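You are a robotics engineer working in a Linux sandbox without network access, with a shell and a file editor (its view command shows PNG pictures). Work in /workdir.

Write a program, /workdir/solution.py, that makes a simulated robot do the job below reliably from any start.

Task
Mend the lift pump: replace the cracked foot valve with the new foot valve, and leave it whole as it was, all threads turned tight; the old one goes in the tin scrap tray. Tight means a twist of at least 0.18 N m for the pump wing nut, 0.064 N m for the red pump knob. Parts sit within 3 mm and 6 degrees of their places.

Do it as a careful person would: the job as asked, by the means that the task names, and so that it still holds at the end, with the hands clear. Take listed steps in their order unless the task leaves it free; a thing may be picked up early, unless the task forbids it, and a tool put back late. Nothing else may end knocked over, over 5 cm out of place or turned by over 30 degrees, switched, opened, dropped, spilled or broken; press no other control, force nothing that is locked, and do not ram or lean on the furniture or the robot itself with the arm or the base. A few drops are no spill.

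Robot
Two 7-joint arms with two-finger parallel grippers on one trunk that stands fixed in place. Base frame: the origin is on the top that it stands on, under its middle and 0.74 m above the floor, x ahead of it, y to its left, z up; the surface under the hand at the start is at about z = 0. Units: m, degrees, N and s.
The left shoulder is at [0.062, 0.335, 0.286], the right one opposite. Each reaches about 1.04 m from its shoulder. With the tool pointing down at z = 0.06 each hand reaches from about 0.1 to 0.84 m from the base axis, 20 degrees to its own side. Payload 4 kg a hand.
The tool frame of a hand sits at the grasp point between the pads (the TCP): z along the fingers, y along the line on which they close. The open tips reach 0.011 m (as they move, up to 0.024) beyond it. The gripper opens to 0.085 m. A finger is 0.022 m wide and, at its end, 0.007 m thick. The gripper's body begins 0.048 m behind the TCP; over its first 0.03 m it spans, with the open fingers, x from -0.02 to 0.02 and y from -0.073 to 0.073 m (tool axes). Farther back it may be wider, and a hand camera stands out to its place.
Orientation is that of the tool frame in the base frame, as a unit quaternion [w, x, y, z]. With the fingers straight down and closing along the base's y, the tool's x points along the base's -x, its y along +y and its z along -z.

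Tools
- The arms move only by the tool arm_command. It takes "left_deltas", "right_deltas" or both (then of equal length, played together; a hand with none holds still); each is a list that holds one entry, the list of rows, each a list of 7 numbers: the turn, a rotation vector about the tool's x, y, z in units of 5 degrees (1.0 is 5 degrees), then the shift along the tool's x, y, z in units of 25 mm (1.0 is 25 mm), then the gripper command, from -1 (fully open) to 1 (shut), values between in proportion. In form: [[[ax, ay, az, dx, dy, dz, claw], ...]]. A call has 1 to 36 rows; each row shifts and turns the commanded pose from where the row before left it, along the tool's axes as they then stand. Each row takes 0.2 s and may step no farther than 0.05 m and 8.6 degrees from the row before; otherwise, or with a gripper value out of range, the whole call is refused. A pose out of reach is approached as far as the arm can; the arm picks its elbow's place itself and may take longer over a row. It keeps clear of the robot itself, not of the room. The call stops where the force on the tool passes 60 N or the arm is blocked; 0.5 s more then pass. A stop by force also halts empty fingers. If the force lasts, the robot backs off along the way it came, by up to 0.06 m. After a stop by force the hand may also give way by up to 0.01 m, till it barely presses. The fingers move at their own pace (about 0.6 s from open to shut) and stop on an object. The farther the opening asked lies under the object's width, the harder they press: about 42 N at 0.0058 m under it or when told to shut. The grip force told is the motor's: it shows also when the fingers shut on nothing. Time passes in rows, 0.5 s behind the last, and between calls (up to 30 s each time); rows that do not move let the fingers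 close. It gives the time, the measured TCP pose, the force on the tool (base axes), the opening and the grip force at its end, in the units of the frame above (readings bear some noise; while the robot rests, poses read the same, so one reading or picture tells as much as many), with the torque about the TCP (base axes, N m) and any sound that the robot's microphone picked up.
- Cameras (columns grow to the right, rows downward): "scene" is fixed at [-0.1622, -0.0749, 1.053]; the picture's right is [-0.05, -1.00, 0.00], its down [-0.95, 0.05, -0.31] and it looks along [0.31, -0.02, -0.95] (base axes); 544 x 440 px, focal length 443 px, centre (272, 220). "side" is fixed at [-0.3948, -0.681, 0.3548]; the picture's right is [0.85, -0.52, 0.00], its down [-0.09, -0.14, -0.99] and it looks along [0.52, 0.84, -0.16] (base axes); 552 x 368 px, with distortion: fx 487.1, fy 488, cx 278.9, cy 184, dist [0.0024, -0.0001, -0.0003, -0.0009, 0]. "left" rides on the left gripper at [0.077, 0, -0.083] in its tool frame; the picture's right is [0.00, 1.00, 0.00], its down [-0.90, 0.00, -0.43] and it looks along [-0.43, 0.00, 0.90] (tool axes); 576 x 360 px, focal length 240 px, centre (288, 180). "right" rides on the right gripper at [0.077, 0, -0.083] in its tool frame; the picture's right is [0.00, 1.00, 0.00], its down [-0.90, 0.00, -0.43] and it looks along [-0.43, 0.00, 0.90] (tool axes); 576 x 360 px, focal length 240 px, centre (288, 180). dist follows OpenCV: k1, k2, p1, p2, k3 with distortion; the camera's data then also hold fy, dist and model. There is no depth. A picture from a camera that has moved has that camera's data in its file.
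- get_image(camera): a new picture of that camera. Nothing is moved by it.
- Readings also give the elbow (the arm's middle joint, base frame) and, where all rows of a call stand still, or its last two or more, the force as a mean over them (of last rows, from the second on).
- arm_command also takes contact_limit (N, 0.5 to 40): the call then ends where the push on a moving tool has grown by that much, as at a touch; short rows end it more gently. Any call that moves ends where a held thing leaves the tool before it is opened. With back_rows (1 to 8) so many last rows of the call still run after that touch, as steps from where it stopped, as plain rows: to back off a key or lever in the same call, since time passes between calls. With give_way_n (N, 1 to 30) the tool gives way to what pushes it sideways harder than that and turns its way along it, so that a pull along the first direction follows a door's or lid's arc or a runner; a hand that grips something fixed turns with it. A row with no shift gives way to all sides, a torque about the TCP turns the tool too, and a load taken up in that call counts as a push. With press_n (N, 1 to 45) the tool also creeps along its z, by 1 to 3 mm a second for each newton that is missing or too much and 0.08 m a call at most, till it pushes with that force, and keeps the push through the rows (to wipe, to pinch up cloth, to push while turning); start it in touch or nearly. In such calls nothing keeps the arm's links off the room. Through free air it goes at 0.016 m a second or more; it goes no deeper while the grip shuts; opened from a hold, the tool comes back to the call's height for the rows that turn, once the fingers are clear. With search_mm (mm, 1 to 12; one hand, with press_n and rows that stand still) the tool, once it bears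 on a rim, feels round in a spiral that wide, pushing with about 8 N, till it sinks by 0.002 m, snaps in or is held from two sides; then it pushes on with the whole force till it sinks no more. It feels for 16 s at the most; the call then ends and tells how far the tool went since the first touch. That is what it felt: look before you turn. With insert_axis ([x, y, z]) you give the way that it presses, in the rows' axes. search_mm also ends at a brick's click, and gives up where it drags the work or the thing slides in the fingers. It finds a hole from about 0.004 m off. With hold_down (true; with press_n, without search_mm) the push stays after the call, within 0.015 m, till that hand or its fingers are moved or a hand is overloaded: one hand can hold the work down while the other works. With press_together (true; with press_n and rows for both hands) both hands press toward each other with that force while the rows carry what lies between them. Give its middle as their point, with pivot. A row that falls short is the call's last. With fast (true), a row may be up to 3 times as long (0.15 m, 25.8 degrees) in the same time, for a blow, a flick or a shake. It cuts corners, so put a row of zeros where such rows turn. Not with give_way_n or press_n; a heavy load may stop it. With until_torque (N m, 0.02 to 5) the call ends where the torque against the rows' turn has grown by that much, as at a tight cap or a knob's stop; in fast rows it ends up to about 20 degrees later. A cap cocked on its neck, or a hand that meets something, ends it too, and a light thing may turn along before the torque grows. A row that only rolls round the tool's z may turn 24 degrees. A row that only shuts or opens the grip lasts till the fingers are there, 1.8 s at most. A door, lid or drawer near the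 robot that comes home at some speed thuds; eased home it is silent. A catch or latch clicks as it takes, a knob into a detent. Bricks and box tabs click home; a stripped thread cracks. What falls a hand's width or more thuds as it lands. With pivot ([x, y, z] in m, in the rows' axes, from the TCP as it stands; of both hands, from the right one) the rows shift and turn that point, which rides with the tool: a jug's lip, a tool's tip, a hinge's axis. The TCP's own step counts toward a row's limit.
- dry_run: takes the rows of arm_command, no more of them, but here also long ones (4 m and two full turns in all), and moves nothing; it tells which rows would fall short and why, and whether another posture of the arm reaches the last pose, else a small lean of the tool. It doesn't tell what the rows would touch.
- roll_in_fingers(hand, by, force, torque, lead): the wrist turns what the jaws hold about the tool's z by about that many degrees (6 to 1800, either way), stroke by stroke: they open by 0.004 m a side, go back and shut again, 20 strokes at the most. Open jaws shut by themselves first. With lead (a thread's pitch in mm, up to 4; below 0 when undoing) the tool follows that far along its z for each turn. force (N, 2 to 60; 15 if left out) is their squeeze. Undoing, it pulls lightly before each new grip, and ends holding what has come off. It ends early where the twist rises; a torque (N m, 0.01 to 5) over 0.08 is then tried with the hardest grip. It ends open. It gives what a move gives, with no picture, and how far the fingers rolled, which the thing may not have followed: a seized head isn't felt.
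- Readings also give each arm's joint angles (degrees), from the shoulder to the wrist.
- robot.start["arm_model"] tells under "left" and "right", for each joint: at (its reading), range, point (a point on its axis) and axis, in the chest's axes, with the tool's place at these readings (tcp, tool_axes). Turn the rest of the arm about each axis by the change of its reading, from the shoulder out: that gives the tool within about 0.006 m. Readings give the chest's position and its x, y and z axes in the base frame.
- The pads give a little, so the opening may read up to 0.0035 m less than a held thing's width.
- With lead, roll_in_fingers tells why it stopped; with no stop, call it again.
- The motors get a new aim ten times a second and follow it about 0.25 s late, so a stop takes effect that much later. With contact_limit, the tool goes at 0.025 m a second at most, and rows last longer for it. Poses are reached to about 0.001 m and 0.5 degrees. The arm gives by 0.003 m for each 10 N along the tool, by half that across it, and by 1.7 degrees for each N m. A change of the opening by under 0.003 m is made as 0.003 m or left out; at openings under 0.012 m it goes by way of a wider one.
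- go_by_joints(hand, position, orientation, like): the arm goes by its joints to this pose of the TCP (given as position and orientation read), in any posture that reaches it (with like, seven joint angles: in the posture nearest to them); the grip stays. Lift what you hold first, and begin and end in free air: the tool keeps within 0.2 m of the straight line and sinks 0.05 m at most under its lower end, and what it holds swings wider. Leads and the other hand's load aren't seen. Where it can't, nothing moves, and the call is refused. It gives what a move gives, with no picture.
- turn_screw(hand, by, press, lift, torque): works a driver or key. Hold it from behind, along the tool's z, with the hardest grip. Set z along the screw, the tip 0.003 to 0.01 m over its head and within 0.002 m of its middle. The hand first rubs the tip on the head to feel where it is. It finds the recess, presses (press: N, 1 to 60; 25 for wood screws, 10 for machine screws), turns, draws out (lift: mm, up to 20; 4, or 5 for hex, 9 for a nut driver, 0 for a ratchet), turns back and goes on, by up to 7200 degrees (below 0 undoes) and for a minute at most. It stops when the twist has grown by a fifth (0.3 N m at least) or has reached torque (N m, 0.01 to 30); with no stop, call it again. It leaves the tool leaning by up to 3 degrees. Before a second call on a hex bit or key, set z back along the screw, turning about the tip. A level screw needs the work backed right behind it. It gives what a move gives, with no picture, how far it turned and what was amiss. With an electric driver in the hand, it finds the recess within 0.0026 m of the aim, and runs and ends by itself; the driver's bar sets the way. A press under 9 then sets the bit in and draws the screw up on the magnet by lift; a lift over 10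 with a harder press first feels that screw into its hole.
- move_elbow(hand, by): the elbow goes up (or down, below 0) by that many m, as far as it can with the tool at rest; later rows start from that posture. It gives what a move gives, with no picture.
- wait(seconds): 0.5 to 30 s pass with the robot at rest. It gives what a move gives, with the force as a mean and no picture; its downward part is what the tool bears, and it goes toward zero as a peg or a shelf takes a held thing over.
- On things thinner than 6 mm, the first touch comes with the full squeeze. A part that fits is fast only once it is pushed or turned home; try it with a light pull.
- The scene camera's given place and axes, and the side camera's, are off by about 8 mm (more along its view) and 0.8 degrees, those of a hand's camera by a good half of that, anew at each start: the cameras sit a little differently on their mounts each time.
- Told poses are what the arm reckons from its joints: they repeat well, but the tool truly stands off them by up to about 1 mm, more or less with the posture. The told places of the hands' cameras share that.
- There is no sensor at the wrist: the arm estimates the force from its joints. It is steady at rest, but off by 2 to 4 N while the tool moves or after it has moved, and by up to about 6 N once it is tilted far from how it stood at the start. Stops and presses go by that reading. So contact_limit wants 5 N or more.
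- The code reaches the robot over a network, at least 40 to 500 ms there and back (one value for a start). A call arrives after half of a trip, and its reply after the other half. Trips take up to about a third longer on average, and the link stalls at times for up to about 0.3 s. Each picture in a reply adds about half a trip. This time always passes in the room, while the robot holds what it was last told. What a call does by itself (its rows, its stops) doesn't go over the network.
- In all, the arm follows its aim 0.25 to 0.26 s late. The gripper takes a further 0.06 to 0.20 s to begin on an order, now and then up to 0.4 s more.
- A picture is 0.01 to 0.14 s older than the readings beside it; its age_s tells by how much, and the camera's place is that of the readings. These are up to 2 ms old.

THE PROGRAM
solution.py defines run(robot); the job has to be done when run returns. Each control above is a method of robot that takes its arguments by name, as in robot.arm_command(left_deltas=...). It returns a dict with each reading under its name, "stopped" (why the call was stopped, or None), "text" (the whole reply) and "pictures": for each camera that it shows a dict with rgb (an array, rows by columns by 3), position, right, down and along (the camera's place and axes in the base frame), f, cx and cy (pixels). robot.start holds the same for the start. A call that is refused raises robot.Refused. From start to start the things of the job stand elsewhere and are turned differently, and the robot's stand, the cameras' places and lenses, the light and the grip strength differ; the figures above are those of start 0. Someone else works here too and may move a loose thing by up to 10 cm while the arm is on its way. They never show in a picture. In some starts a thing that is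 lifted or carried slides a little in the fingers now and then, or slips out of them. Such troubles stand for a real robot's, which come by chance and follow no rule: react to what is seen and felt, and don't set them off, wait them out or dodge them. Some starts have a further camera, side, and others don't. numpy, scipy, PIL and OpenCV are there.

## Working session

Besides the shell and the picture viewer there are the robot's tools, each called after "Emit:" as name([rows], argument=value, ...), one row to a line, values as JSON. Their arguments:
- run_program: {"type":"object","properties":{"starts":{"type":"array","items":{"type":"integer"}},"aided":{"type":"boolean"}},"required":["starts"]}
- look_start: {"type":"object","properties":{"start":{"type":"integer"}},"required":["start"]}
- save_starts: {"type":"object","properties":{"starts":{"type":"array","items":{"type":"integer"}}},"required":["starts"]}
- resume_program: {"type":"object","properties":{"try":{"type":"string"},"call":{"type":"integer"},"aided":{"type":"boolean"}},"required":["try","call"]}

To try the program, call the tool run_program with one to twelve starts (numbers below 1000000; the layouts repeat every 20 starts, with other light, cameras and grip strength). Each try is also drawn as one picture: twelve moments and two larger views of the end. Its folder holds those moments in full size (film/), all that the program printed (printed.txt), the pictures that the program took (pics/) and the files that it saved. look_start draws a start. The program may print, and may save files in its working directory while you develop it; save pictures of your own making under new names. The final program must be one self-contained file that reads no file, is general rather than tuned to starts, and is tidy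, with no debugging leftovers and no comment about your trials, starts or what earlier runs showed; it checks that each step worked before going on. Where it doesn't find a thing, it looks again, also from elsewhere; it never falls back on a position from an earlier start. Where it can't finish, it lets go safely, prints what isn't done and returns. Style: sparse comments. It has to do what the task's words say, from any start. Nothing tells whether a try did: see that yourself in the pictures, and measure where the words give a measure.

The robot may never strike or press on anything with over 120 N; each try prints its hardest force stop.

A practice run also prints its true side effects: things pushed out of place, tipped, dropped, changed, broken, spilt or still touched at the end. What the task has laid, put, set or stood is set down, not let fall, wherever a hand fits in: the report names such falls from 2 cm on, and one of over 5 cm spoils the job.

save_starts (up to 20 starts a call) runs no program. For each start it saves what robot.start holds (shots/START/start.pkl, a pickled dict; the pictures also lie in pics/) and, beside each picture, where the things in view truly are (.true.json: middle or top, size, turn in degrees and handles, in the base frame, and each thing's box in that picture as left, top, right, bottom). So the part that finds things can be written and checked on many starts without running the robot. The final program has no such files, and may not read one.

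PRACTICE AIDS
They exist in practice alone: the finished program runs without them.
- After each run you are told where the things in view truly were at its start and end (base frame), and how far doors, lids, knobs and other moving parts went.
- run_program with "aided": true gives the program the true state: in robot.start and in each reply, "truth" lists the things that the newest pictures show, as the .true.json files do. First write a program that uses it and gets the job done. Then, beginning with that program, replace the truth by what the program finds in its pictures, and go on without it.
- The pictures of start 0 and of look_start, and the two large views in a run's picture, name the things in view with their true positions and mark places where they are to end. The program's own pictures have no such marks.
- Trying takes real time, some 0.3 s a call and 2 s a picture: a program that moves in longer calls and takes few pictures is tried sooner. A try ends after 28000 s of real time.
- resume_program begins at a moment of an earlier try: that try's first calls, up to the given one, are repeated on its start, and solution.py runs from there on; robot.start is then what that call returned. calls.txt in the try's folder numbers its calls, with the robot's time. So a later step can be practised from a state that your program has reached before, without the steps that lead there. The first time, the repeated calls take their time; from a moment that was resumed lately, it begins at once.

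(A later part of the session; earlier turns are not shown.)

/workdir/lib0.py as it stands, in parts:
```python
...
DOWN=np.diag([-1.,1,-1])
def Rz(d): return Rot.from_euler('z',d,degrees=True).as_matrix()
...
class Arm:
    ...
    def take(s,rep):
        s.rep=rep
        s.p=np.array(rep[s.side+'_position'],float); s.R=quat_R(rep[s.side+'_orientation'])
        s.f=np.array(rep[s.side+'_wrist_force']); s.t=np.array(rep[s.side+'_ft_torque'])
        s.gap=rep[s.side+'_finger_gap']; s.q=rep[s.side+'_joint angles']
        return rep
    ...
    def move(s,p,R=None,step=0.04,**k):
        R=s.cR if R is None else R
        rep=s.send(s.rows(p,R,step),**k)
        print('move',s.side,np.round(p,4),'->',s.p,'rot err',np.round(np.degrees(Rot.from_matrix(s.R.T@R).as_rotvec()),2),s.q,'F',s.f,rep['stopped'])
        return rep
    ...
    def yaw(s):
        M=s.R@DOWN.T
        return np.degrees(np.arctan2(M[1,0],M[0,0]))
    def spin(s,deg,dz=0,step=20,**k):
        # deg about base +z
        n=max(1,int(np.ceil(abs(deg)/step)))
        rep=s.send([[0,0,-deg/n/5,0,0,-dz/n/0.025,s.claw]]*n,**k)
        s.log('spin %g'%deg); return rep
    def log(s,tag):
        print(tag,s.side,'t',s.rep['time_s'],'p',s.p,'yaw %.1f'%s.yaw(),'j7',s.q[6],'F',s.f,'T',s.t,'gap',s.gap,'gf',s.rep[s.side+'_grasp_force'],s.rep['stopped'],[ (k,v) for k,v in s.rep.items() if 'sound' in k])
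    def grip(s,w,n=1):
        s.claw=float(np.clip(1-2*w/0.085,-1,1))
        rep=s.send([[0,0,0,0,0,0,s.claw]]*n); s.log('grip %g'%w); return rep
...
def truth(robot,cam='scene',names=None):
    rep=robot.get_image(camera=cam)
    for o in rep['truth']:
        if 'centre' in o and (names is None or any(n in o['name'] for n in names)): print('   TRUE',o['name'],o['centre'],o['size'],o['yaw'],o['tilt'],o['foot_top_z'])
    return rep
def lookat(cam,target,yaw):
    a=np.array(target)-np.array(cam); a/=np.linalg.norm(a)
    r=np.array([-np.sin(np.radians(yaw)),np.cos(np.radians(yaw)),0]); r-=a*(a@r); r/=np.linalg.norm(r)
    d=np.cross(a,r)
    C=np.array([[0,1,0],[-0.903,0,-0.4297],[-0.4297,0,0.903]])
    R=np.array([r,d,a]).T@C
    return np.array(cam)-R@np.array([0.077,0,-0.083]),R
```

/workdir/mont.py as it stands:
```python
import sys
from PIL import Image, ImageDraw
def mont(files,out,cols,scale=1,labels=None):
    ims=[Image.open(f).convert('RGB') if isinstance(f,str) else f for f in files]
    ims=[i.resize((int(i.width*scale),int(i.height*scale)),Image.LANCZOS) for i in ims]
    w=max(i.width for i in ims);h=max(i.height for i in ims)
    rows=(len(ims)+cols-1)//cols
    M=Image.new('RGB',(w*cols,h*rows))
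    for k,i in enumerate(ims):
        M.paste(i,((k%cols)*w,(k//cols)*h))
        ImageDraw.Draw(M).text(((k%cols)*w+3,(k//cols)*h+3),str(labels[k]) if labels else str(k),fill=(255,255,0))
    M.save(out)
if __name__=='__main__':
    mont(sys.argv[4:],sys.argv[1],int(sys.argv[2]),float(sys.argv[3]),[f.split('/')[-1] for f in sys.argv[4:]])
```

```bash
cd /workdir; d=$(ls -d runs/* | tail -1); echo $d; grep -v '^left\|^chest' $d/printed.txt
```

```text
runs/005_start0
move left [0.3  0.35 0.4 ] -> [0.2996 0.3497 0.3997] rot err [-0.23  0.   -0.11] [31.7, -12.7, 27.5, 99.2, 5.7, 92.1, 175.6] F [-2.9 -0.5  0.4] None
move right [ 0.21  -0.045  0.3  ] -> [ 0.2088 -0.0452  0.2999] rot err [-0.23  0.11  0.  ] [44.2, 3.9, -19.4, 104.2, 1.5, 72.3, 116.0] F [-0.2 -0.7  0.8] None
spin -250 right t 8.4 p [ 0.2101 -0.0453  0.3001] yaw 109.8 j7 -90.8 F [-2.7  1.3  2.1] T [-0.35 -0.39  0.18] gap 0.0851 gf 0.0 None []
grip 0.055 right t 9.5 p [ 0.21   -0.0453  0.3002] yaw 109.8 j7 -90.8 F [-2.9  1.5  1.5] T [-0.37 -0.54  0.15] gap 0.0552 gf 0.0 None []
move right [ 0.21  -0.045  0.212] -> [ 0.2099 -0.0454  0.2116] rot err [ 0.16  0.03 -0.05] [126.1, 34.5, 96.2, 117.9, -36.7, 70.8, -84.9] F [0.1 1.  1.5] None
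grip 0.03 right t 12.3 p [ 0.2099 -0.0454  0.2119] yaw 110.0 j7 -84.9 F [0.1 0.9 1.4] T [-0.22 -0.16  0.07] gap 0.038 gf 40.4 None []
move right [ 0.21  -0.045  0.222] -> [ 0.2098 -0.0448  0.222 ] rot err [ 0.07  0.09 -0.05] [127.1, 33.9, 97.5, 116.6, -35.6, 72.3, -85.8] F [-0.6  0.9 -3.7] None
move right [ 0.21  -0.045  0.232] -> [ 0.2098 -0.0456  0.2321] rot err [ 0.07  0.09 -0.05] [128.2, 33.3, 99.1, 115.5, -34.5, 73.7, -86.6] F [-1.   0.  -2.8] None
move right [ 0.21  -0.045  0.242] -> [ 0.2106 -0.0457  0.2419] rot err [ 0.07  0.09 -0.05] [128.9, 32.8, 100.2, 114.3, -33.6, 75.1, -87.2] F [-2.   0.  -2.6] None
move right [ 0.21  -0.045  0.252] -> [ 0.2103 -0.0451  0.2524] rot err [ 0.07  0.09 -0.05] [129.8, 32.4, 101.4, 112.9, -32.7, 76.8, -88.0] F [-1.6 -0.1 -2.7] None
move right [ 0.21  -0.045  0.262] -> [ 0.21   -0.0453  0.2531] rot err [ 0.23  0.12 -0.05] [129.8, 32.4, 101.5, 112.8, -32.7, 76.9, -88.0] F [-1.3 -0.2 -3.2] stopped in row 1 (right hand): the force on the tool changed by as much as was asked; the commanded pose now lies on the row's line, as far along as the tool got
time_s: 17.2
right_position: [0.21, -0.0453, 0.2531]
right_orientation: [0.001, 0.819, -0.574, -0.002]
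right_wrist_force: [-1.3, -0.2, -3.2]
right_ft_torque: [0.01, -0.23, 0.16]
right_finger_gap: 0.038
right_grasp_force: 40.0
right_joint angles: [129.8, 32.4, 101.5, 112.8, -32.7, 76.9, -88.0]
right_elbow: [-0.078, -0.145, 0.6381]
right joints allow a turn about the tool's z of: [40.0, -300.0]
stopped in row 1 (right hand): the force on the tool changed by as much as was asked; the commanded pose now lies on the row's line, as far along as the tool got
   TRUE new foot valve [0.031, -0.11, 0.011] [0.032, 0.032, 0.022] -149.0 0 [0.0, 0.022]
   TRUE pump barrel [0.19, -0.045, 0.075] [0.05, 0.088, 0.09] -90.0 0 [0.03, 0.12]
   TRUE pump plunger [0.21, -0.045, 0.16] [0.042, 0.041, 0.134] -90.0 0 [0.093, 0.227]
   TRUE white rod guide [0.211, -0.045, 0.123] [0.05, 0.049, 0.018] -90.0 0 [0.114, 0.132]
   TRUE pump cover [0.21, -0.045, 0.142] [0.138, 0.054, 0.02] -90.0 0 [0.132, 0.152]
   TRUE pump wing nut [0.21, 0.011, 0.153] [0.038, 0.015, 0.022] -90.0 0 [0.142, 0.164]
   TRUE pump wing nut [0.21, -0.101, 0.153] [0.038, 0.015, 0.022] -90.0 0 [0.142, 0.164]
   TRUE red pump knob [0.21, -0.045, 0.236] [0.038, 0.038, 0.031] -90.0 0 [0.22, 0.251]
   TRUE tin scrap tray [0.3, 0.136, 0.012] [0.1, 0.09, 0.024] -111.0 0 [0.0, 0.024]
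   TRUE leaflet [0.575, 0.014, 0.133] [0.42, 0.193, 0.265] -99.0 0 [0.0, 0.265]
spin 10 right t 18.9 p [ 0.2102 -0.0453  0.2531] yaw 120.1 j7 -80.9 F [-0.1 -0.1 -3.1] T [-0.1  -0.28  0.09] gap 0.038 gf 40.4 None []
spin 10 right t 20.5 p [ 0.21   -0.0455  0.2531] yaw 129.7 j7 -74.5 F [-1.4 -0.5 -3.5] T [ 0.05 -0.49 -0.03] gap 0.038 gf 40.0 None []
spin 10 right t 22.0 p [ 0.2099 -0.0451  0.2531] yaw 140.2 j7 -67.6 F [-0.7 -1.5 -3. ] T [ 0.15 -0.2  -0.05] gap 0.038 gf 40.4 None []
spin 10 right t 23.6 p [ 0.2098 -0.0452  0.2531] yaw 149.7 j7 -61.2 F [-0.9  0.5 -1.7] T [ 0.01 -0.26  0.02] gap 0.038 gf 40.7 None []
   TRUE pump plunger [0.21, -0.045, 0.16] [0.042, 0.041, 0.134] -50.0 0 [0.093, 0.227]
   TRUE red pump knob [0.21, -0.045, 0.236] [0.038, 0.038, 0.031] -50.0 0 [0.22, 0.251]
move right [ 0.21  -0.045  0.214] -> [ 0.2102 -0.0452  0.214 ] rot err [ 0.16 -0.19 -0.22] [125.6, 24.3, 85.7, 117.4, -27.2, 63.6, -57.7] F [-0.3  1.1  0.5] None
press right t 27.3 p [ 0.2112 -0.044   0.211 ] yaw 149.7 j7 -57.2 F [-3.2 -2.3 24. ] T [-0.15 -0.09  0.26] gap 0.038 gf 40.8 None []
time_s: 27.3
right_position: [0.2112, -0.044, 0.211]
right_orientation: [0.002, 0.965, -0.261, -0.001]
right_wrist_force: [-3.2, -2.3, 24.0]
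right_mean force: [-2.6, -1.43, 18.31]
right_ft_torque: [-0.15, -0.09, 0.26]
right_finger_gap: 0.038
right_grasp_force: 40.8
right_joint angles: [124.6, 24.5, 84.8, 117.6, -27.6, 63.1, -57.2]
right_elbow: [-0.033, -0.175, 0.666]
right joints allow a turn about the tool's z of: [70.0, -260.0]
   TRUE pump plunger [0.21, -0.044, 0.119] [0.042, 0.041, 0.134] -50.0 1 [0.052, 0.186]
   TRUE red pump knob [0.211, -0.044, 0.194] [0.038, 0.038, 0.031] -50.0 1 [0.179, 0.21]
press right t 31.5 p [ 0.211  -0.0437  0.2071] yaw -120.1 j7 13.2 F [-2.  -4.4 23.5] T [ 0.01 -0.21  0.1 ] gap 0.0373 gf 39.3 None []
   TRUE pump plunger [0.211, -0.045, 0.119] [0.042, 0.041, 0.134] -3.0 1 [0.052, 0.186]
   TRUE red pump knob [0.211, -0.044, 0.195] [0.038, 0.038, 0.031] 34.0 1 [0.179, 0.21]
press right t 37.0 p [ 0.2108 -0.0445  0.2078] yaw 59.7 j7 176.5 F [-2.3 -1.   8.5] T [ 0.13 -0.05 -0.04] gap 0.0373 gf 39.6 None []
   TRUE pump plunger [0.209, -0.044, 0.119] [0.042, 0.041, 0.134] 4.0 1 [0.052, 0.187]
   TRUE red pump knob [0.211, -0.044, 0.195] [0.038, 0.038, 0.031] -147.0 1 [0.179, 0.211]
```

```bash
cd /workdir; cat > e1.py <<'E'
def show(rep):
    print('\n'.join(l for l in rep['text'].split('\n') if not l.startswith(('left','chest','right_joint','right_elbow'))))
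def run(robot):
    A=Arm(robot,'right')
    c=np.array([0.21,-0.045,0.0])
    A.grip(0.05)
    A.move(c+[0,0,0.212],Rz(60)@DOWN)
    A.spin(-200)
    for i in range(4):
        rep=A.take(robot.roll_in_fingers(hand='right',by=-360,lead=-1.5)); A.cp=A.p.copy(); A.cR=A.R.copy()
        show(rep)
        truth(robot,'right',['knob','plunger'])
        if A.gap<0.04: break
    A.claw=1
    A.move(A.cp+[0,0,0.03])
    truth(robot,'right',['knob','plunger'])
    A.move([0.33,-0.2,0.25],DOWN)
    A.move([0.33,-0.2,0.06],DOWN)
    A.move([0.33,-0.2,0.02],DOWN,contact_limit=6)
    A.grip(0.06)
    A.move([0.33,-0.2,0.25],DOWN)
    A.grip(0.035)
    A.move(c+[0,-0.056,0.22],Rz(-90)@DOWN)
    truth(robot,'right')
    A.move(c+[0,-0.056,0.169],Rz(-90)@DOWN,contact_limit=6)
    truth(robot,'right',['nut'])
E
cat lib0.py e1.py > solution.py
```

```text
(no output)
```

Emit:
resume_program(try="005_start0", call=24, aided=true)

```text
start 0: the program ran to its end; ended at 86 s after 17 calls; force stops 0; side effects: none; picture: runs/006_start0/film.png
truly, at the start (base frame, m): new foot valve middle [0.031, -0.11, 0.011], turned -149.0 degrees; pump barrel middle [0.19, -0.045, 0.075], turned -90.0 degrees; pump plunger middle [0.21, -0.045, 0.119], turned -90.0 degrees; white rod guide middle [0.21, -0.045, 0.123], turned -90.0 degrees; pump cover middle [0.21, -0.045, 0.142], turned -90.0 degrees; pump wing nut middle [0.21, 0.011, 0.153], turned -90.0 degrees; pump wing nut middle [0.21, -0.101, 0.153], turned -90.0 degrees; red pump knob middle [0.21, -0.045, 0.195], turned -90.0 degrees; tin scrap tray top [0.3, 0.136, 0.004], turned -111.0 degrees; leaflet middle [0.575, 0.014, 0.133], turned -99.0 degrees; tin scrap tray middle [0.3, 0.136, 0.012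], turned -111.0 degrees
truly, at the end (base frame, m): new foot valve middle [0.031, -0.11, 0.011], turned -149.0 degrees; pump barrel middle [0.189, -0.045, 0.075], turned -93.0 degrees; pump plunger middle [0.209, -0.046, 0.119], turned 41.0 degrees; white rod guide middle [0.21, -0.045, 0.123], turned -75.0 degrees; pump cover middle [0.21, -0.045, 0.142], turned -90.0 degrees; pump wing nut middle [0.21, 0.011, 0.153], turned -90.0 degrees; pump wing nut middle [0.21, -0.101, 0.153], turned -90.0 degrees; red pump knob middle [0.21, -0.045, 0.195], turned -63.0 degrees; tin scrap tray top [0.3, 0.136, 0.004], turned -111.0 degrees; tin scrap tray middle [0.3, 0.136, 0.012], turned -111.0 degrees; leaflet middle [0.575, 0.014, 0.133], turned -99.0 degrees
0.186]
   TRUE red pump knob [0.21, -0.045, 0.195] [0.038, 0.038, 0.031] -63.0 1 [0.18, 0.211]
move right [ 0.33 -0.2   0.25] -> [ 0.3302 -0.1996  0.2505] rot err [0.   0.11 0.34] [91.4, 3.5, 70.4, 116.4, -3.7, 62.4, 161.0] F [-1.2  1.1 -0.1] None
move right [ 0.33 -0.2   0.06] -> [ 0.33   -0.2002  0.0597] rot err [-0.23  0.11  0.23] [38.5, 26.7, 16.8, 133.1, -19.5, 22.3, 174.9] F [-1.7  1.1  0. ] None
move right [ 0.33 -0.2   0.02] -> [ 0.3298 -0.2005  0.0239] rot err [-0.11  0.11  0.23] [30.8, 32.8, 7.1, 134.3, -15.9, 13.6, 170.8] F [-0.4  0.5  2.2] stopped in row 1 (right hand): the force on the tool changed by as much as was asked; the commanded pose now lies on the row's line, as far along as the tool got
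grip 0.06 right t 77.5 p [ 0.3303 -0.1996  0.023 ] yaw 0.2 j7 170.7 F [0.4 0.1 1. ] T [ 0.17 -0.05  0.27] gap 0.0605 gf 0.1 None []
move right [ 0.33 -0.2   0.25] -> [ 0.3304 -0.1999  0.25  ] rot err [ 0.11  0.11 -0.23] [30.7, 2.7, 5.6, 115.1, -0.4, 62.1, 154.9] F [-2.3 -1.7 -0.3] None
grip 0.035 right t 80.4 p [ 0.3305 -0.1999  0.2497] yaw -0.2 j7 154.9 F [-2.4 -1.7 -0.1] T [ 0.13 -0.4   0.07] gap 0.0352 gf 0.1 None []
move right [ 0.21  -0.101  0.22 ] -> [ 0.2107 -0.1     0.2196] rot err [ 0.16 -0.16 -0.32] [47.8, 2.2, -9.0, 122.1, 0.4, 55.5, 32.7] F [ 1.6 -2.8 -0.3] None
   TRUE new foot valve [0.031, -0.11, 0.011] [0.032, 0.032, 0.022] -149.0 0 [0.0, 0.022]
   TRUE pump barrel [0.189, -0.045, 0.075] [0.05, 0.088, 0.09] -93.0 0 [0.03, 0.12]
   TRUE pump plunger [0.209, -0.046, 0.119] [0.042, 0.041, 0.134] 41.0 1 [0.052, 0.186]
   TRUE white rod guide [0.21, -0.045, 0.123] [0.05, 0.049, 0.018] -75.0 0 [0.114, 0.132]
   TRUE pump cover [0.21, -0.045, 0.142] [0.138, 0.054, 0.02] -90.0 0 [0.132, 0.152]
   TRUE pump wing nut [0.21, 0.011, 0.153] [0.038, 0.015, 0.022] -90.0 0 [0.142, 0.164]
   TRUE pump wing nut [0.21, -0.101, 0.153] [0.038, 0.015, 0.022] -90.0 0 [0.142, 0.164]
   TRUE red pump knob [0.21, -0.045, 0.195] [0.038, 0.038, 0.031] -63.0 1 [0.18, 0.211]
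   TRUE tin scrap tray [0.3, 0.136, 0.012] [0.1, 0.09, 0.024] -111.0 0 [0.0, 0.024]
   TRUE leaflet [0.575, 0.014, 0.133] [0.42, 0.193, 0.265] -99.0 0 [0.0, 0.265]
move right [ 0.21  -0.101  0.169] -> [ 0.211  -0.0999  0.1687] rot err [ 0.   -0.16 -0.16] [47.9, 7.8, -9.3, 128.0, 1.6, 44.2, 31.4] F [-0.2 -1.   1.8] None
   TRUE pump wing nut [0.21, 0.011, 0.153] [0.038, 0.015, 0.022] -90.0 0 [0.142, 0.164]
   TRUE pump wing nut [0.21, -0.101, 0.153] [0.038, 0.015, 0.022] -90.0 0 [0.142, 0.164]
```

```bash
cd /workdir; d=$(ls -d runs/* | tail -1); echo $d; head -c 5000 $d/printed.txt; tail -3 $d/calls.txt;  python3 mont.py v/a.png 3 1.0 $(ls $d/pics/*right.png | tail -n 6)
```

```text
runs/006_start0
grip 0.05 right t 38.4 p [ 0.211  -0.045   0.2079] yaw 59.7 j7 176.3 F [-1.2 -0.3  1.7] T [ 0.04 -0.15 -0.05] gap 0.0499 gf 0.1 None []
move right [ 0.21  -0.045  0.212] -> [ 0.2093 -0.0452  0.2093] rot err [0.08 0.31 0.26] [51.9, 9.3, -11.6, 116.5, 2.2, 54.1, 175.6] F [-0.2  0.6  1.7] None
spin -200 right t 42.6 p [ 0.2093 -0.0454  0.2094] yaw -139.8 j7 25.1 F [ 0.4 -0.5  0.1] T [0.13 0.07 0.04] gap 0.0499 gf 0.0 None []
time_s: 66.9
right_position: [0.1859, -0.0582, 0.2036]
right_orientation: [0.016, 0.958, 0.287, -0.013]
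right_wrist_force: [-1.1, -1.7, 0.7]
right_mean force: [-1.57, -2.16, 0.69]
right_ft_torque: [0.28, -0.21, 0.03]
right_finger_gap: 0.0
right_grasp_force: 32.2
fingers rolled: -170.0
strokes: 2
stopped: the grip shut on nothing
   TRUE pump plunger [0.21, -0.045, 0.119] [0.042, 0.041, 0.134] 41.0 2 [0.052, 0.187]
   TRUE red pump knob [0.212, -0.044, 0.196] [0.038, 0.038, 0.031] -63.0 2 [0.179, 0.212]
move right [ 0.1859 -0.0582  0.2336] -> [ 0.1861 -0.0589  0.2346] rot err [-0.19 -0.18  0.  ] [122.8, 8.3, 65.8, 116.8, -8.2, 62.2, -19.8] F [-0.5  0.7 -0.8] stopped in row 1 (right hand): the held thing left the tool; the commanded pose is now the measured one
   TRUE pump plunger [0.209, -0.046, 0.119] [0.042, 0.041, 0.134] 41.0 1 [0.052, 0.186]
   TRUE red pump knob [0.21, -0.045, 0.195] [0.038, 0.038, 0.031] -63.0 1 [0.18, 0.211]
move right [ 0.33 -0.2   0.25] -> [ 0.3302 -0.1996  0.2505] rot err [0.   0.11 0.34] [91.4, 3.5, 70.4, 116.4, -3.7, 62.4, 161.0] F [-1.2  1.1 -0.1] None
move right [ 0.33 -0.2   0.06] -> [ 0.33   -0.2002  0.0597] rot err [-0.23  0.11  0.23] [38.5, 26.7, 16.8, 133.1, -19.5, 22.3, 174.9] F [-1.7  1.1  0. ] None
move right [ 0.33 -0.2   0.02] -> [ 0.3298 -0.2005  0.0239] rot err [-0.11  0.11  0.23] [30.8, 32.8, 7.1, 134.3, -15.9, 13.6, 170.8] F [-0.4  0.5  2.2] stopped in row 1 (right hand): the force on the tool changed by as much as was asked; the commanded pose now lies on the row's line, as far along as the tool got
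grip 0.06 right t 77.5 p [ 0.3303 -0.1996  0.023 ] yaw 0.2 j7 170.7 F [0.4 0.1 1. ] T [ 0.17 -0.05  0.27] gap 0.0605 gf 0.1 None []
move right [ 0.33 -0.2   0.25] -> [ 0.3304 -0.1999  0.25  ] rot err [ 0.11  0.11 -0.23] [30.7, 2.7, 5.6, 115.1, -0.4, 62.1, 154.9] F [-2.3 -1.7 -0.3] None
grip 0.035 right t 80.4 p [ 0.3305 -0.1999  0.2497] yaw -0.2 j7 154.9 F [-2.4 -1.7 -0.1] T [ 0.13 -0.4   0.07] gap 0.0352 gf 0.1 None []
move right [ 0.21  -0.101  0.22 ] -> [ 0.2107 -0.1     0.2196] rot err [ 0.16 -0.16 -0.32] [47.8, 2.2, -9.0, 122.1, 0.4, 55.5, 32.7] F [ 1.6 -2.8 -0.3] None
   TRUE new foot valve [0.031, -0.11, 0.011] [0.032, 0.032, 0.022] -149.0 0 [0.0, 0.022]
   TRUE pump barrel [0.189, -0.045, 0.075] [0.05, 0.088, 0.09] -93.0 0 [0.03, 0.12]
   TRUE pump plunger [0.209, -0.046, 0.119] [0.042, 0.041, 0.134] 41.0 1 [0.052, 0.186]
   TRUE white rod guide [0.21, -0.045, 0.123] [0.05, 0.049, 0.018] -75.0 0 [0.114, 0.132]
   TRUE pump cover [0.21, -0.045, 0.142] [0.138, 0.054, 0.02] -90.0 0 [0.132, 0.152]
   TRUE pump wing nut [0.21, 0.011, 0.153] [0.038, 0.015, 0.022] -90.0 0 [0.142, 0.164]
   TRUE pump wing nut [0.21, -0.101, 0.153] [0.038, 0.015, 0.022] -90.0 0 [0.142, 0.164]
   TRUE red pump knob [0.21, -0.045, 0.195] [0.038, 0.038, 0.031] -63.0 1 [0.18, 0.211]
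   TRUE tin scrap tray [0.3, 0.136, 0.012] [0.1, 0.09, 0.024] -111.0 0 [0.0, 0.024]
   TRUE leaflet [0.575, 0.014, 0.133] [0.42, 0.193, 0.265] -99.0 0 [0.0, 0.265]
move right [ 0.21  -0.101  0.169] -> [ 0.211  -0.0999  0.1687] rot err [ 0.   -0.16 -0.16] [47.9, 7.8, -9.3, 128.0, 1.6, 44.2, 31.4] F [-0.2 -1.   1.8] None
   TRUE pump wing nut [0.21, 0.011, 0.153] [0.038, 0.015, 0.022] -90.0 0 [0.142, 0.164]
   TRUE pump wing nut [0.21, -0.101, 0.153] [0.038, 0.015, 0.022] -90.0 0 [0.142, 0.164]
39 83.4 s get_image
40 86.1 s arm_command
41 86.1 s get_image
```

```bash
cd /workdir; cat >> lib0.py <<'E'
def show(rep):
    print('\n'.join(l for l in rep['text'].split('\n') if not l.startswith(('left','chest','right_joint','right_elbow'))))
E
cat > e1.py <<'E'
def run(robot):
    L=Arm(robot,'left'); A=Arm(robot,'right')
    rep=L.move([0.3,0.35,0.4],DOWN)
    A.take(rep)
    c=np.array([0.21,-0.045,0.0]); n=c+[0,-0.056,0]
    A.move(n+[0,0,0.3],Rz(-90)@DOWN)
    A.grip(0.03)
    z=0.169
    A.move(n+[0,0,0.19])
    A.move(n+[0,0,z],contact_limit=6)
    A.grip(0.005)
    for i in range(5): A.spin(2,step=1)
    truth(robot,'right',['nut'])
    A.spin(35)
    truth(robot,'right',['nut','knob'])
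    for k in range(12):
        A.grip(0.045)
        A.spin(-90)
        A.grip(0.036 if k%2==0 else 0.013)
        A.spin(90)
        if k%2==1: truth(robot,'right',['nut','knob'])
E
cat lib0.py e1.py > solution.py
```

```text
(no output)
```

Emit:
run_program(starts=[0], aided=true)

```text
start 0: the program ran to its end; ended at 91 s after 68 calls; force stops 0; side effects: pump nut1 is still touched; picture: runs/007_start0/film.png
truly, at the start (base frame, m): new foot valve middle [0.031, -0.11, 0.011], turned -149.0 degrees; pump barrel middle [0.19, -0.045, 0.075], turned -90.0 degrees; pump plunger middle [0.21, -0.045, 0.119], turned -90.0 degrees; white rod guide middle [0.21, -0.045, 0.123], turned -90.0 degrees; pump cover middle [0.21, -0.045, 0.142], turned -90.0 degrees; pump wing nut middle [0.21, 0.011, 0.153], turned -90.0 degrees; pump wing nut middle [0.21, -0.101, 0.153], turned -90.0 degrees; red pump knob middle [0.21, -0.045, 0.195], turned -90.0 degrees; tin scrap tray top [0.3, 0.136, 0.004], turned -111.0 degrees; leaflet middle [0.575, 0.014, 0.133], turned -99.0 degrees; tin scrap tray middle [0.3, 0.136, 0.012], turned -111.0 degrees
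truly, at the end (base frame, m): new foot valve middle [0.031, -0.11, 0.011], turned -149.0 degrees; pump barrel middle [0.19, -0.045, 0.075], turned -90.0 degrees; pump plunger middle [0.21, -0.045, 0.119], turned -90.0 degrees; white rod guide middle [0.21, -0.045, 0.123], turned -90.0 degrees; pump cover middle [0.21, -0.045, 0.142], turned -90.0 degrees; pump wing nut middle [0.21, 0.011, 0.153], turned -90.0 degrees; pump wing nut middle [0.21, -0.101, 0.153], turned -69.0 degrees; red pump knob middle [0.21, -0.045, 0.195], turned -90.0 degrees; tin scrap tray top [0.3, 0.136, 0.004], turned -111.0 degrees; tin scrap tray middle [0.3, 0.136, 0.012], turned -111.0 degrees; leaflet middle [0.575, 0.014, 0.133], turned -99.0 degrees
F [-1.6  0.5  0. ] T [-0.01 -0.31  0.12] gap 0.0453 gf 0.1 None []
grip 0.036 right t 69.8 p [ 0.2101 -0.101   0.1695] yaw -135.0 j7 -8.7 F [-1.7  0.3  0.5] T [ 0.02 -0.32  0.15] gap 0.0361 gf 0.5 None []
spin 90 right t 71.8 p [ 0.21   -0.1017  0.1697] yaw -44.9 j7 62.4 F [-1.6 -0.2  0.2] T [ 0.07 -0.46  0.04] gap 0.0361 gf 0.0 None []
grip 0.045 right t 72.7 p [ 0.21   -0.1016  0.1697] yaw -44.8 j7 62.6 F [-1.7  0.   0.3] T [ 0.04 -0.47  0.02] gap 0.0453 gf 0.0 None []
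spin -90 right t 74.6 p [ 0.21   -0.1008  0.1695] yaw -135.0 j7 -8.7 F [-1.7 -0.6 -0.1] T [ 0.01 -0.44  0.14] gap 0.0453 gf 0.0 None []
grip 0.013 right t 75.7 p [ 0.21   -0.1009  0.1699] yaw -134.5 j7 -8.2 F [-1.  -0.9  1.1] T [ 0.07 -0.39  0.48] gap 0.0152 gf 16.5 None []
spin 90 right t 78.1 p [ 0.2097 -0.101   0.17  ] yaw -44.8 j7 62.4 F [-0.9 -1.6  4. ] T [ 0.12 -0.27  0.13] gap 0.014 gf 41.5 None []
   TRUE pump wing nut [0.21, 0.011, 0.153] [0.038, 0.015, 0.022] -90.0 0 [0.142, 0.164]
   TRUE pump wing nut [0.21, -0.101, 0.153] [0.038, 0.015, 0.022] -68.0 0 [0.142, 0.164]
   TRUE red pump knob [0.21, -0.045, 0.195] [0.038, 0.038, 0.031] -90.0 0 [0.179, 0.21]
grip 0.045 right t 79.5 p [ 0.2097 -0.1012  0.169 ] yaw -44.8 j7 62.3 F [-0.6 -1.1  1.2] T [ 0.11 -0.25  0.1 ] gap 0.0453 gf 0.0 None []
spin -90 right t 81.4 p [ 0.2096 -0.1015  0.1694] yaw -135.2 j7 -8.7 F [-0.4 -1.1 -0.4] T [ 0.2  -0.26 -0.04] gap 0.0453 gf 0.0 None []
grip 0.036 right t 82.4 p [ 0.21   -0.101   0.1696] yaw -135.2 j7 -9.2 F [ 0.5 -0.9 -0.6] T [ 0.16 -0.16 -0.01] gap 0.0363 gf 0.6 None []
spin 90 right t 84.2 p [ 0.2103 -0.1009  0.1699] yaw -44.9 j7 61.6 F [-0.6  0.2 -0.1] T [-0.09 -0.12  0.12] gap 0.0361 gf 0.1 None []
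grip 0.045 right t 85.2 p [ 0.2104 -0.101   0.1698] yaw -45.0 j7 61.6 F [-0.7  0.1  0. ] T [-0.08 -0.11  0.13] gap 0.0453 gf 0.0 None []
spin -90 right t 87.0 p [ 0.21   -0.1012  0.1692] yaw -135.3 j7 -8.5 F [0.3 0.8 0.9] T [-0.12 -0.09  0.12] gap 0.0453 gf 0.0 None []
grip 0.013 right t 88.3 p [ 0.2099 -0.1011  0.1694] yaw -134.5 j7 -8.1 F [0.5 0.5 0.6] T [-0.08 -0.14  0.46] gap 0.0152 gf 18.1 None []
spin 90 right t 90.7 p [ 0.2099 -0.1013  0.1697] yaw -45.2 j7 61.6 F [ 0.2 -0.8  1.3] T [-0.04  0.06  0.01] gap 0.014 gf 42.1 None []
   TRUE pump wing nut [0.21, 0.011, 0.153] [0.038, 0.015, 0.022] -90.0 0 [0.142, 0.164]
   TRUE pump wing nut [0.21, -0.101, 0.153] [0.038, 0.015, 0.022] -69.0 0 [0.142, 0.164]
   TRUE red pump knob [0.21, -0.045, 0.195] [0.038, 0.038, 0.031] -90.0 0 [0.179, 0.21]
```

```bash
cd /workdir; d=$(ls -d runs/* | tail -1); echo $d; grep -v '0.21, 0.011' $d/printed.txt | cut -c1-170; tail -3 $d/calls.txt;  python3 mont.py v/a.png 3 1.0 $(ls $d/pics/*right.png | tail -n 6)
```

```text
runs/007_start0
move left [0.3  0.35 0.4 ] -> [0.2996 0.3497 0.3997] rot err [-0.23  0.   -0.11] [31.7, -12.7, 27.5, 99.2, 5.7, 92.1, 175.6] F [-2.9 -0.5  0.4] None
move right [ 0.21  -0.101  0.3  ] -> [ 0.2094 -0.1018  0.3005] rot err [-0.08  0.08 -0.08] [34.7, -3.2, -20.4, 110.7, -1.2, 72.4, 35.3] F [-0.1 -1.1 -0.6] None
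grip 0.03 right t 6.5 p [ 0.2102 -0.1016  0.3005] yaw -90.1 j7 35.4 F [-0.4 -1.1 -0.7] T [ 0.19 -0.21  0.01] gap 0.0304 gf 0.1 None []
move right [ 0.21  -0.101  0.19 ] -> [ 0.209  -0.1018  0.1909] rot err [-0.16  0.16 -0.  ] [36.1, 5.9, -22.1, 125.1, 2.9, 49.7, 30.0] F [-2.  -1.7  1.1] None
move right [ 0.21  -0.101  0.169] -> [ 0.2097 -0.1012  0.1696] rot err [-0.08  0.08 -0.  ] [36.8, 8.5, -22.0, 127.5, 4.5, 44.8, 28.2] F [-2.9 -0.7  3. ] None
grip 0.005 right t 10.2 p [ 0.2099 -0.1013  0.1695] yaw -90.1 j7 28.1 F [-2.2 -1.1  2.6] T [ 0.03 -0.7   0.06] gap 0.0147 gf 38.0 None []
spin 2 right t 11.1 p [ 0.2099 -0.1014  0.1695] yaw -88.3 j7 29.7 F [-2.3 -1.2  3.1] T [ 0.02 -0.63  0.02] gap 0.0147 gf 37.2 None []
spin 2 right t 12.1 p [ 0.2099 -0.1013  0.1695] yaw -86.1 j7 31.8 F [-2.1 -1.4  3.3] T [ 0.04 -0.53 -0.01] gap 0.0147 gf 36.8 None []
spin 2 right t 13.0 p [ 0.2098 -0.1013  0.1695] yaw -84.3 j7 33.5 F [-1.3 -2.   2.9] T [ 0.12 -0.39  0.06] gap 0.0147 gf 37.1 None []
spin 2 right t 13.9 p [ 0.2098 -0.1014  0.1695] yaw -82.0 j7 35.6 F [-1.9 -2.1  2.9] T [ 0.13 -0.39  0.13] gap 0.0147 gf 36.7 None []
spin 2 right t 14.9 p [ 0.2098 -0.1014  0.1695] yaw -80.2 j7 37.4 F [-1.9 -1.5  2.2] T [ 0.07 -0.37  0.24] gap 0.0147 gf 36.4 None []
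   TRUE pump wing nut [0.21, -0.101, 0.153] [0.038, 0.015, 0.022] -90.0 0 [0.142, 0.164]
spin 35 right t 16.0 p [ 0.21   -0.1015  0.1696] yaw -44.9 j7 63.6 F [-0.7  0.5  1.8] T [ 0.05 -0.32  0.19] gap 0.014 gf 34.2 None []
   TRUE pump wing nut [0.21, -0.101, 0.153] [0.038, 0.015, 0.022] -67.0 0 [0.142, 0.164]
   TRUE red pump knob [0.21, -0.045, 0.195] [0.038, 0.038, 0.031] -90.0 0 [0.179, 0.21]
grip 0.045 right t 17.2 p [ 0.21   -0.1015  0.1696] yaw -44.9 j7 63.7 F [-0.7  0.2  1.1] T [ 0.05 -0.36  0.22] gap 0.0453 gf 0.2 None []
spin -90 right t 19.2 p [ 0.2096 -0.1013  0.1694] yaw -135.2 j7 -8.8 F [-0.4 -0.3  0.8] T [ 0.08 -0.17  0.03] gap 0.0453 gf 0.0 None []
grip 0.036 right t 20.1 p [ 0.2098 -0.1014  0.1695] yaw -135.2 j7 -8.8 F [-0.4 -0.8  0.9] T [ 0.1  -0.23  0.  ] gap 0.0363 gf 0.9 None []
spin 90 right t 21.9 p [ 0.2101 -0.1015  0.1695] yaw -44.9 j7 63.2 F [-0.4 -1.3 -0.1] T [ 0.22 -0.14 -0.06] gap 0.0361 gf 0.1 None []
grip 0.045 right t 22.9 p [ 0.21   -0.1014  0.1694] yaw -45.0 j7 63.2 F [-0.5 -0.9 -0.2] T [ 0.19 -0.15 -0.05] gap 0.0453 gf 0.1 None []
spin -90 right t 24.8 p [ 0.2094 -0.1015  0.1693] yaw -135.1 j7 -8.5 F [-1.   0.4  0.9] T [-0.16 -0.12  0.05] gap 0.0453 gf 0.1 None []
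grip 0.013 right t 25.7 p [ 0.21   -0.1011  0.1695] yaw -134.5 j7 -8.0 F [-1.1  0.5  1.5] T [-0.28 -0.21  0.36] gap 0.0152 gf 16.0 None []
spin 90 right t 28.1 p [ 0.2098 -0.1013  0.1697] yaw -45.1 j7 63.0 F [-1.   0.3  1. ] T [-0.09 -0.28  0.07] gap 0.014 gf 42.1 None []
   TRUE pump wing nut [0.21, -0.101, 0.153] [0.038, 0.015, 0.022] -69.0 0 [0.142, 0.164]
   TRUE red pump knob [0.21, -0.045, 0.195] [0.038, 0.038, 0.031] -90.0 0 [0.179, 0.21]
grip 0.045 right t 29.3 p [ 0.2097 -0.1013  0.1696] yaw -45.1 j7 63.0 F [-0.9  0.3  0.5] T [-0.07 -0.29  0.05] gap 0.0453 gf 0.1 None []
spin -90 right t 31.2 p [ 0.2098 -0.1012  0.1692] yaw -135.2 j7 -8.3 F [-0.8 -0.8  1.3] T [ 0.13 -0.23  0.15] gap 0.0453 gf 0.1 None []
grip 0.036 right t 32.1 p [ 0.21   -0.1011  0.1693] yaw -135.1 j7 -8.3 F [-0.3 -1.1  1.3] T [ 0.11 -0.19  0.16] gap 0.0361 gf 0.4 None []
spin 90 right t 34.1 p [ 0.2101 -0.1015  0.1698] yaw -44.7 j7 63.6 F [-1.2  0.5  0.8] T [-0.14 -0.39  0.01] gap 0.0361 gf 0.1 None []
grip 0.045 right t 35.0 p [ 0.2101 -0.1014  0.1698] yaw -45.2 j7 63.2 F [-1.3  0.   1.5] T [-0.09 -0.37  0.04] gap 0.0453 gf 0.0 None []
spin -90 right t 36.9 p [ 0.2096 -0.1012  0.1698] yaw -135.1 j7 -8.2 F [-1.1  0.1  1.1] T [-0.02 -0.29  0.02] gap 0.0453 gf 0.0 None []
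grip 0.013 right t 38.2 p [ 0.2097 -0.1014  0.1699] yaw -134.2 j7 -7.6 F [-0.7 -0.4  1.5] T [-0.02 -0.25  0.37] gap 0.0152 gf 18.9 None []
spin 90 right t 40.5 p [ 0.2096 -0.1013  0.17  ] yaw -44.9 j7 63.6 F [-0.4  0.3  1.5] T [-0.03 -0.21  0.13] gap 0.014 gf 42.3 None []
   TRUE pump wing nut [0.21, -0.101, 0.153] [0.038, 0.015, 0.022] -68.0 0 [0.142, 0.164]
   TRUE red pump knob [0.21, -0.045, 0.195] [0.038, 0.038, 0.031] -90.0 0 [0.179, 0.21]
grip 0.045 right t 41.8 p [ 0.2096 -0.1014  0.17  ] yaw -44.9 j7 63.6 F [-0.4  0.1  1.5] T [-0.06 -0.22  0.11] gap 0.0453 gf 0.3 None []
spin -90 right t 43.6 p [ 0.2097 -0.1012  0.1696] yaw -135.3 j7 -8.2 F [ 1.  -0.6  1.2] T [0.06 0.08 0.13] gap 0.0453 gf 0.1 None []
grip 0.036 right t 44.8 p [ 0.2098 -0.1014  0.1696] yaw -135.2 j7 -8.2 F [ 1.2 -1.3  1.6] T [0.12 0.09 0.11] gap 0.0363 gf 0.3 None []
spin 90 right t 46.6 p [ 0.2095 -0.101   0.1698] yaw -44.6 j7 62.7 F [-0.1 -0.9  1.4] T [ 0.1  -0.18 -0.11] gap 0.0361 gf 0.0 None []
grip 0.045 right t 47.6 p [ 0.2095 -0.101   0.1697] yaw -45.2 j7 62.2 F [ 0.2 -0.9  1.5] T [ 0.07 -0.14 -0.14] gap 0.0453 gf 0.0 None []
spin -90 right t 49.4 p [ 0.2097 -0.1014  0.1692] yaw -135.2 j7 -8.9 F [-0.4 -0.5  0.9] T [ 0.04 -0.07  0.09] gap 0.0453 gf 0.1 None []
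grip 0.013 right t 50.7 p [ 0.2101 -0.1006  0.17  ] yaw -134.1 j7 -7.3 F [-1.  -1.1  0.9] T [ 0.12 -0.32  0.55] gap 0.0152 gf 19.7 None []
spin 90 right t 53.1 p [ 0.2098 -0.1011  0.1701] yaw -44.8 j7 63.3 F [ 0.2 -0.9  0.4] T [ 0.14 -0.04  0.1 ] gap 0.014 gf 41.9 None []
   TRUE pump wing nut [0.21, -0.101, 0.153] [0.038, 0.015, 0.022] -68.0 0 [0.142, 0.164]
   TRUE red pump knob [0.21, -0.045, 0.195] [0.038, 0.038, 0.031] -90.0 0 [0.179, 0.21]
grip 0.045 right t 54.4 p [ 0.2097 -0.1011  0.1701] yaw -44.9 j7 63.3 F [ 0.2 -1.   0.5] T [ 0.15 -0.06  0.07] gap 0.0453 gf 0.1 None []
spin -90 right t 56.2 p [ 0.2098 -0.1011  0.169 ] yaw -135.3 j7 -8.5 F [-0.7 -0.5  1. ] T [-0.03 -0.19 -0.01] gap 0.0453 gf 0.0 None []
grip 0.036 right t 57.2 p [ 0.2097 -0.1012  0.1689] yaw -135.2 j7 -8.5 F [-0.7 -0.7  1.5] T [-0.04 -0.2  -0.01] gap 0.0363 gf 0.5 None []
spin 90 right t 59.0 p [ 0.2097 -0.1015  0.1694] yaw -44.7 j7 62.8 F [-0.6  0.5  0.5] T [-0.13 -0.22 -0.01] gap 0.0361 gf 0.0 None []
grip 0.045 right t 60.0 p [ 0.2098 -0.1005  0.1695] yaw -44.8 j7 62.5 F [-0.8  0.1  0. ] T [-0.07 -0.29  0.03] gap 0.0453 gf 0.1 None []
spin -90 right t 61.9 p [ 0.2096 -0.1014  0.1696] yaw -135.2 j7 -8.8 F [0.3 0.5 1.7] T [ 0.04 -0.07  0.1 ] gap 0.0453 gf 0.0 None []
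grip 0.013 right t 63.3 p [ 0.2098 -0.1013  0.1698] yaw -134.5 j7 -7.9 F [ 0.4 -0.4  2. ] T [ 0.13 -0.1   0.46] gap 0.0152 gf 19.5 None []
spin 90 right t 65.6 p [ 0.2099 -0.1012  0.1699] yaw -44.9 j7 63.0 F [-0.3 -1.9  1.2] T [ 0.23 -0.13 -0.02] gap 0.014 gf 42.1 None []
   TRUE pump wing nut [0.21, -0.101, 0.153] [0.038, 0.015, 0.022] -68.0 0 [0.142, 0.164]
   TRUE red pump knob [0.21, -0.045, 0.195] [0.038, 0.038, 0.031] -90.0 0 [0.179, 0.21]
grip 0.045 right t 66.9 p [ 0.2099 -0.1012  0.1698] yaw -45.0 j7 62.9 F [-0.2 -1.6  0.7] T [ 0.22 -0.07 -0.05] gap 0.0453 gf 0.1 None []
spin -90 right t 68.9 p [ 0.2102 -0.1006  0.1695] yaw -135.0 j7 -8.8 F [-1.6  0.5  0. ] T [-0.01 -0.31  0.12] gap 0.0453 gf 0.1 None []
grip 0.036 right t 69.8 p [ 0.2101 -0.101   0.1695] yaw -135.0 j7 -8.7 F [-1.7  0.3  0.5] T [ 0.02 -0.32  0.15] gap 0.0361 gf 0.5 None []
spin 90 right t 71.8 p [ 0.21   -0.1017  0.1697] yaw -44.9 j7 62.4 F [-1.6 -0.2  0.2] T [ 0.07 -0.46  0.04] gap 0.0361 gf 0.0 None []
grip 0.045 right t 72.7 p [ 0.21   -0.1016  0.1697] yaw -44.8 j7 62.6 F [-1.7  0.   0.3] T [ 0.04 -0.47  0.02] gap 0.0453 gf 0.0 None []
spin -90 right t 74.6 p [ 0.21   -0.1008  0.1695] yaw -135.0 j7 -8.7 F [-1.7 -0.6 -0.1] T [ 0.01 -0.44  0.14] gap 0.0453 gf 0.0 None []
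grip 0.013 right t 75.7 p [ 0.21   -0.1009  0.1699] yaw -134.5 j7 -8.2 F [-1.  -0.9  1.1] T [ 0.07 -0.39  0.48] gap 0.0152 gf 16.5 None []
spin 90 right t 78.1 p [ 0.2097 -0.101   0.17  ] yaw -44.8 j7 62.4 F [-0.9 -1.6  4. ] T [ 0.12 -0.27  0.13] gap 0.014 gf 41.5 None []
   TRUE pump wing nut [0.21, -0.101, 0.153] [0.038, 0.015, 0.022] -68.0 0 [0.142, 0.164]
   TRUE red pump knob [0.21, -0.045, 0.195] [0.038, 0.038, 0.031] -90.0 0 [0.179, 0.21]
grip 0.045 right t 79.5 p [ 0.2097 -0.1012  0.169 ] yaw -44.8 j7 62.3 F [-0.6 -1.1  1.2] T [ 0.11 -0.25  0.1 ] gap 0.0453 gf 0.0 None []
spin -90 right t 81.4 p [ 0.2096 -0.1015  0.1694] yaw -135.2 j7 -8.7 F [-0.4 -1.1 -0.4] T [ 0.2  -0.26 -0.04] gap 0.0453 gf 0.0 None []
grip 0.036 right t 82.4 p [ 0.21   -0.101   0.1696] yaw -135.2 j7 -9.2 F [ 0.5 -0.9 -0.6] T [ 0.16 -0.16 -0.01] gap 0.0363 gf 0.6 None []
spin 90 right t 84.2 p [ 0.2103 -0.1009  0.1699] yaw -44.9 j7 61.6 F [-0.6  0.2 -0.1] T [-0.09 -0.12  0.12] gap 0.0361 gf 0.1 None []
grip 0.045 right t 85.2 p [ 0.2104 -0.101   0.1698] yaw -45.0 j7 61.6 F [-0.7  0.1  0. ] T [-0.08 -0.11  0.13] gap 0.0453 gf 0.0 None []
spin -90 right t 87.0 p [ 0.21   -0.1012  0.1692] yaw -135.3 j7 -8.5 F [0.3 0.8 0.9] T [-0.12 -0.09  0.12] gap 0.0453 gf 0.0 None []
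grip 0.013 right t 88.3 p [ 0.2099 -0.1011  0.1694] yaw -134.5 j7 -8.1 F [0.5 0.5 0.6] T [-0.08 -0.14  0.46] gap 0.0152 gf 18.1 None []
spin 90 right t 90.7 p [ 0.2099 -0.1013  0.1697] yaw -45.2 j7 61.6 F [ 0.2 -0.8  1.3] T [-0.04  0.06  0.01] gap 0.014 gf 42.1 None []
   TRUE pump wing nut [0.21, -0.101, 0.153] [0.038, 0.015, 0.022] -69.0 0 [0.142, 0.164]
   TRUE red pump knob [0.21, -0.045, 0.195] [0.038, 0.038, 0.031] -90.0 0 [0.179, 0.21]
66 88.3 s arm_command
67 90.7 s arm_command
68 90.7 s get_image
```

View /workdir/v/a.png

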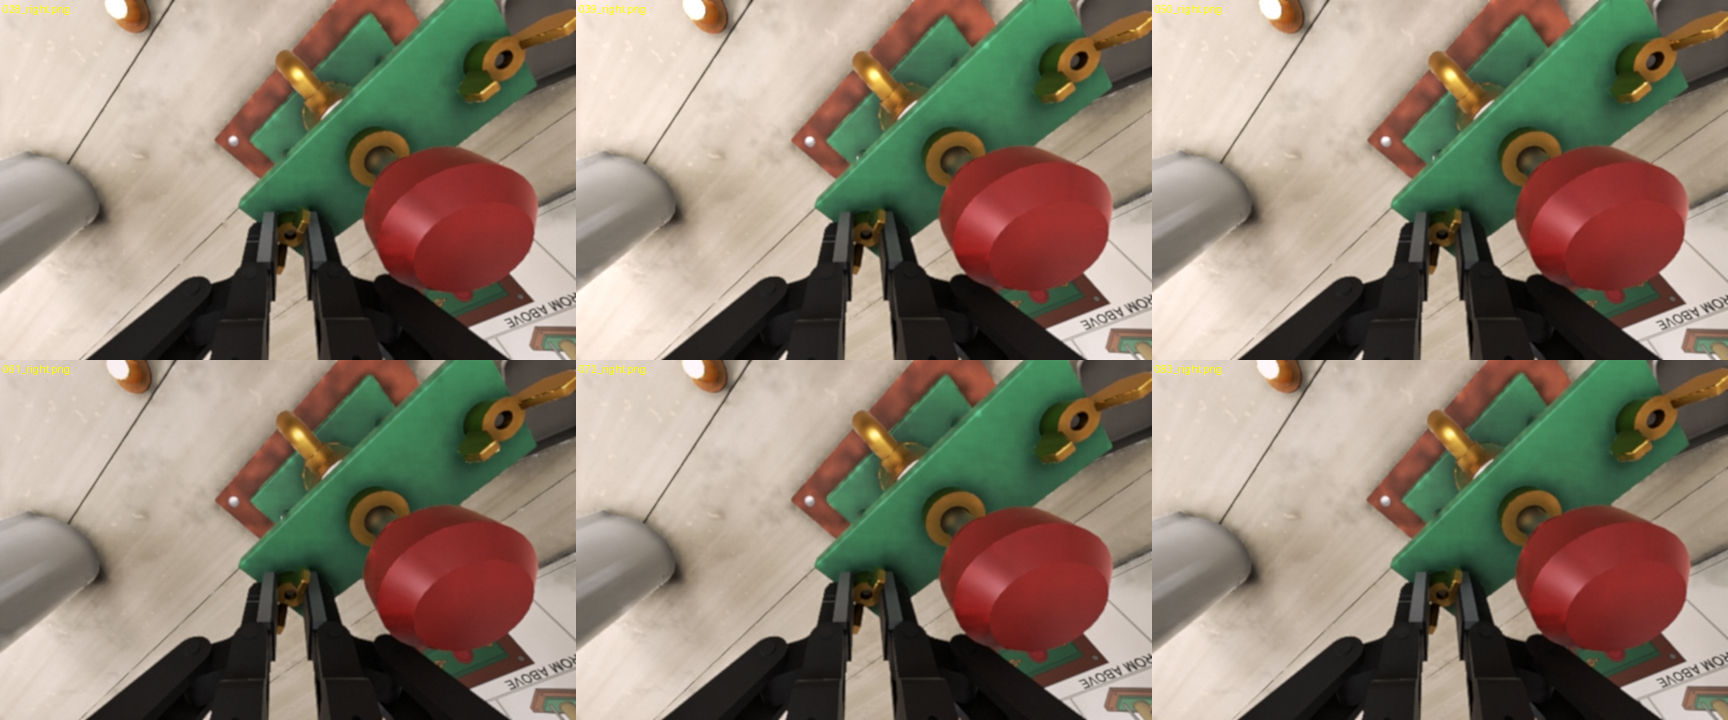

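```bash
cd /workdir; sed -i "s/^    def log(s,tag):/    quiet=False\n    def log(s,tag):\n        if s.quiet: return/" lib0.py; cat >> lib0.py <<'E'
def thing(rep,name,near):
    c=[o for o in rep['truth'] if name in o['name'] and 'centre' in o]
    return min(c,key=lambda o:np.linalg.norm(np.array(o['centre'])-near))
E
cat > e1.py <<'E'
def run(robot):
    L=Arm(robot,'left'); A=Arm(robot,'right')
    c=np.array([0.21,-0.045,0.0]); n=c+[0,-0.056,0]
    A.cp=n+[0,0,0.169]; A.cR=Rz(-45)@DOWN; A.quiet=True
    A.grip(0.03); A.spin(-35); A.grip(0.012); A.spin(22)
    L.spin(180)
    p,R=lookat(c+[0.2,-0.03,0.19],c+[0,-0.03,0.19],180)
    for k in range(20):
        A.grip(0.045)
        A.spin(-135-A.yaw())
        A.grip(0.035 if k%2==0 else 0.012)
        g0=A.gap
        A.spin(90,dz=0.0003)
        o=thing(A.rep,'nut',n+[0,0,0.15]); kn=thing(A.rep,'knob',c)
        print(k,g0,A.gap,A.p,A.f,A.t[2],o['centre'],o['yaw'],o['tilt'],o['foot_top_z'],kn['centre'],A.rep['stopped'],[l for l in A.rep['text'].split('\n') if 'sound' in l or 'hear' in l])
        if k%4==3: robot.get_image(camera='right')
E
cat lib0.py e1.py > solution.py; sed -n 10,16p runs/007_start0/calls.txt
```

```text
10 13.9 s arm_command
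11 14.9 s arm_command
12 14.9 s get_image
13 16.0 s arm_command
14 16.1 s get_image
15 17.2 s arm_command
16 19.2 s arm_command
```

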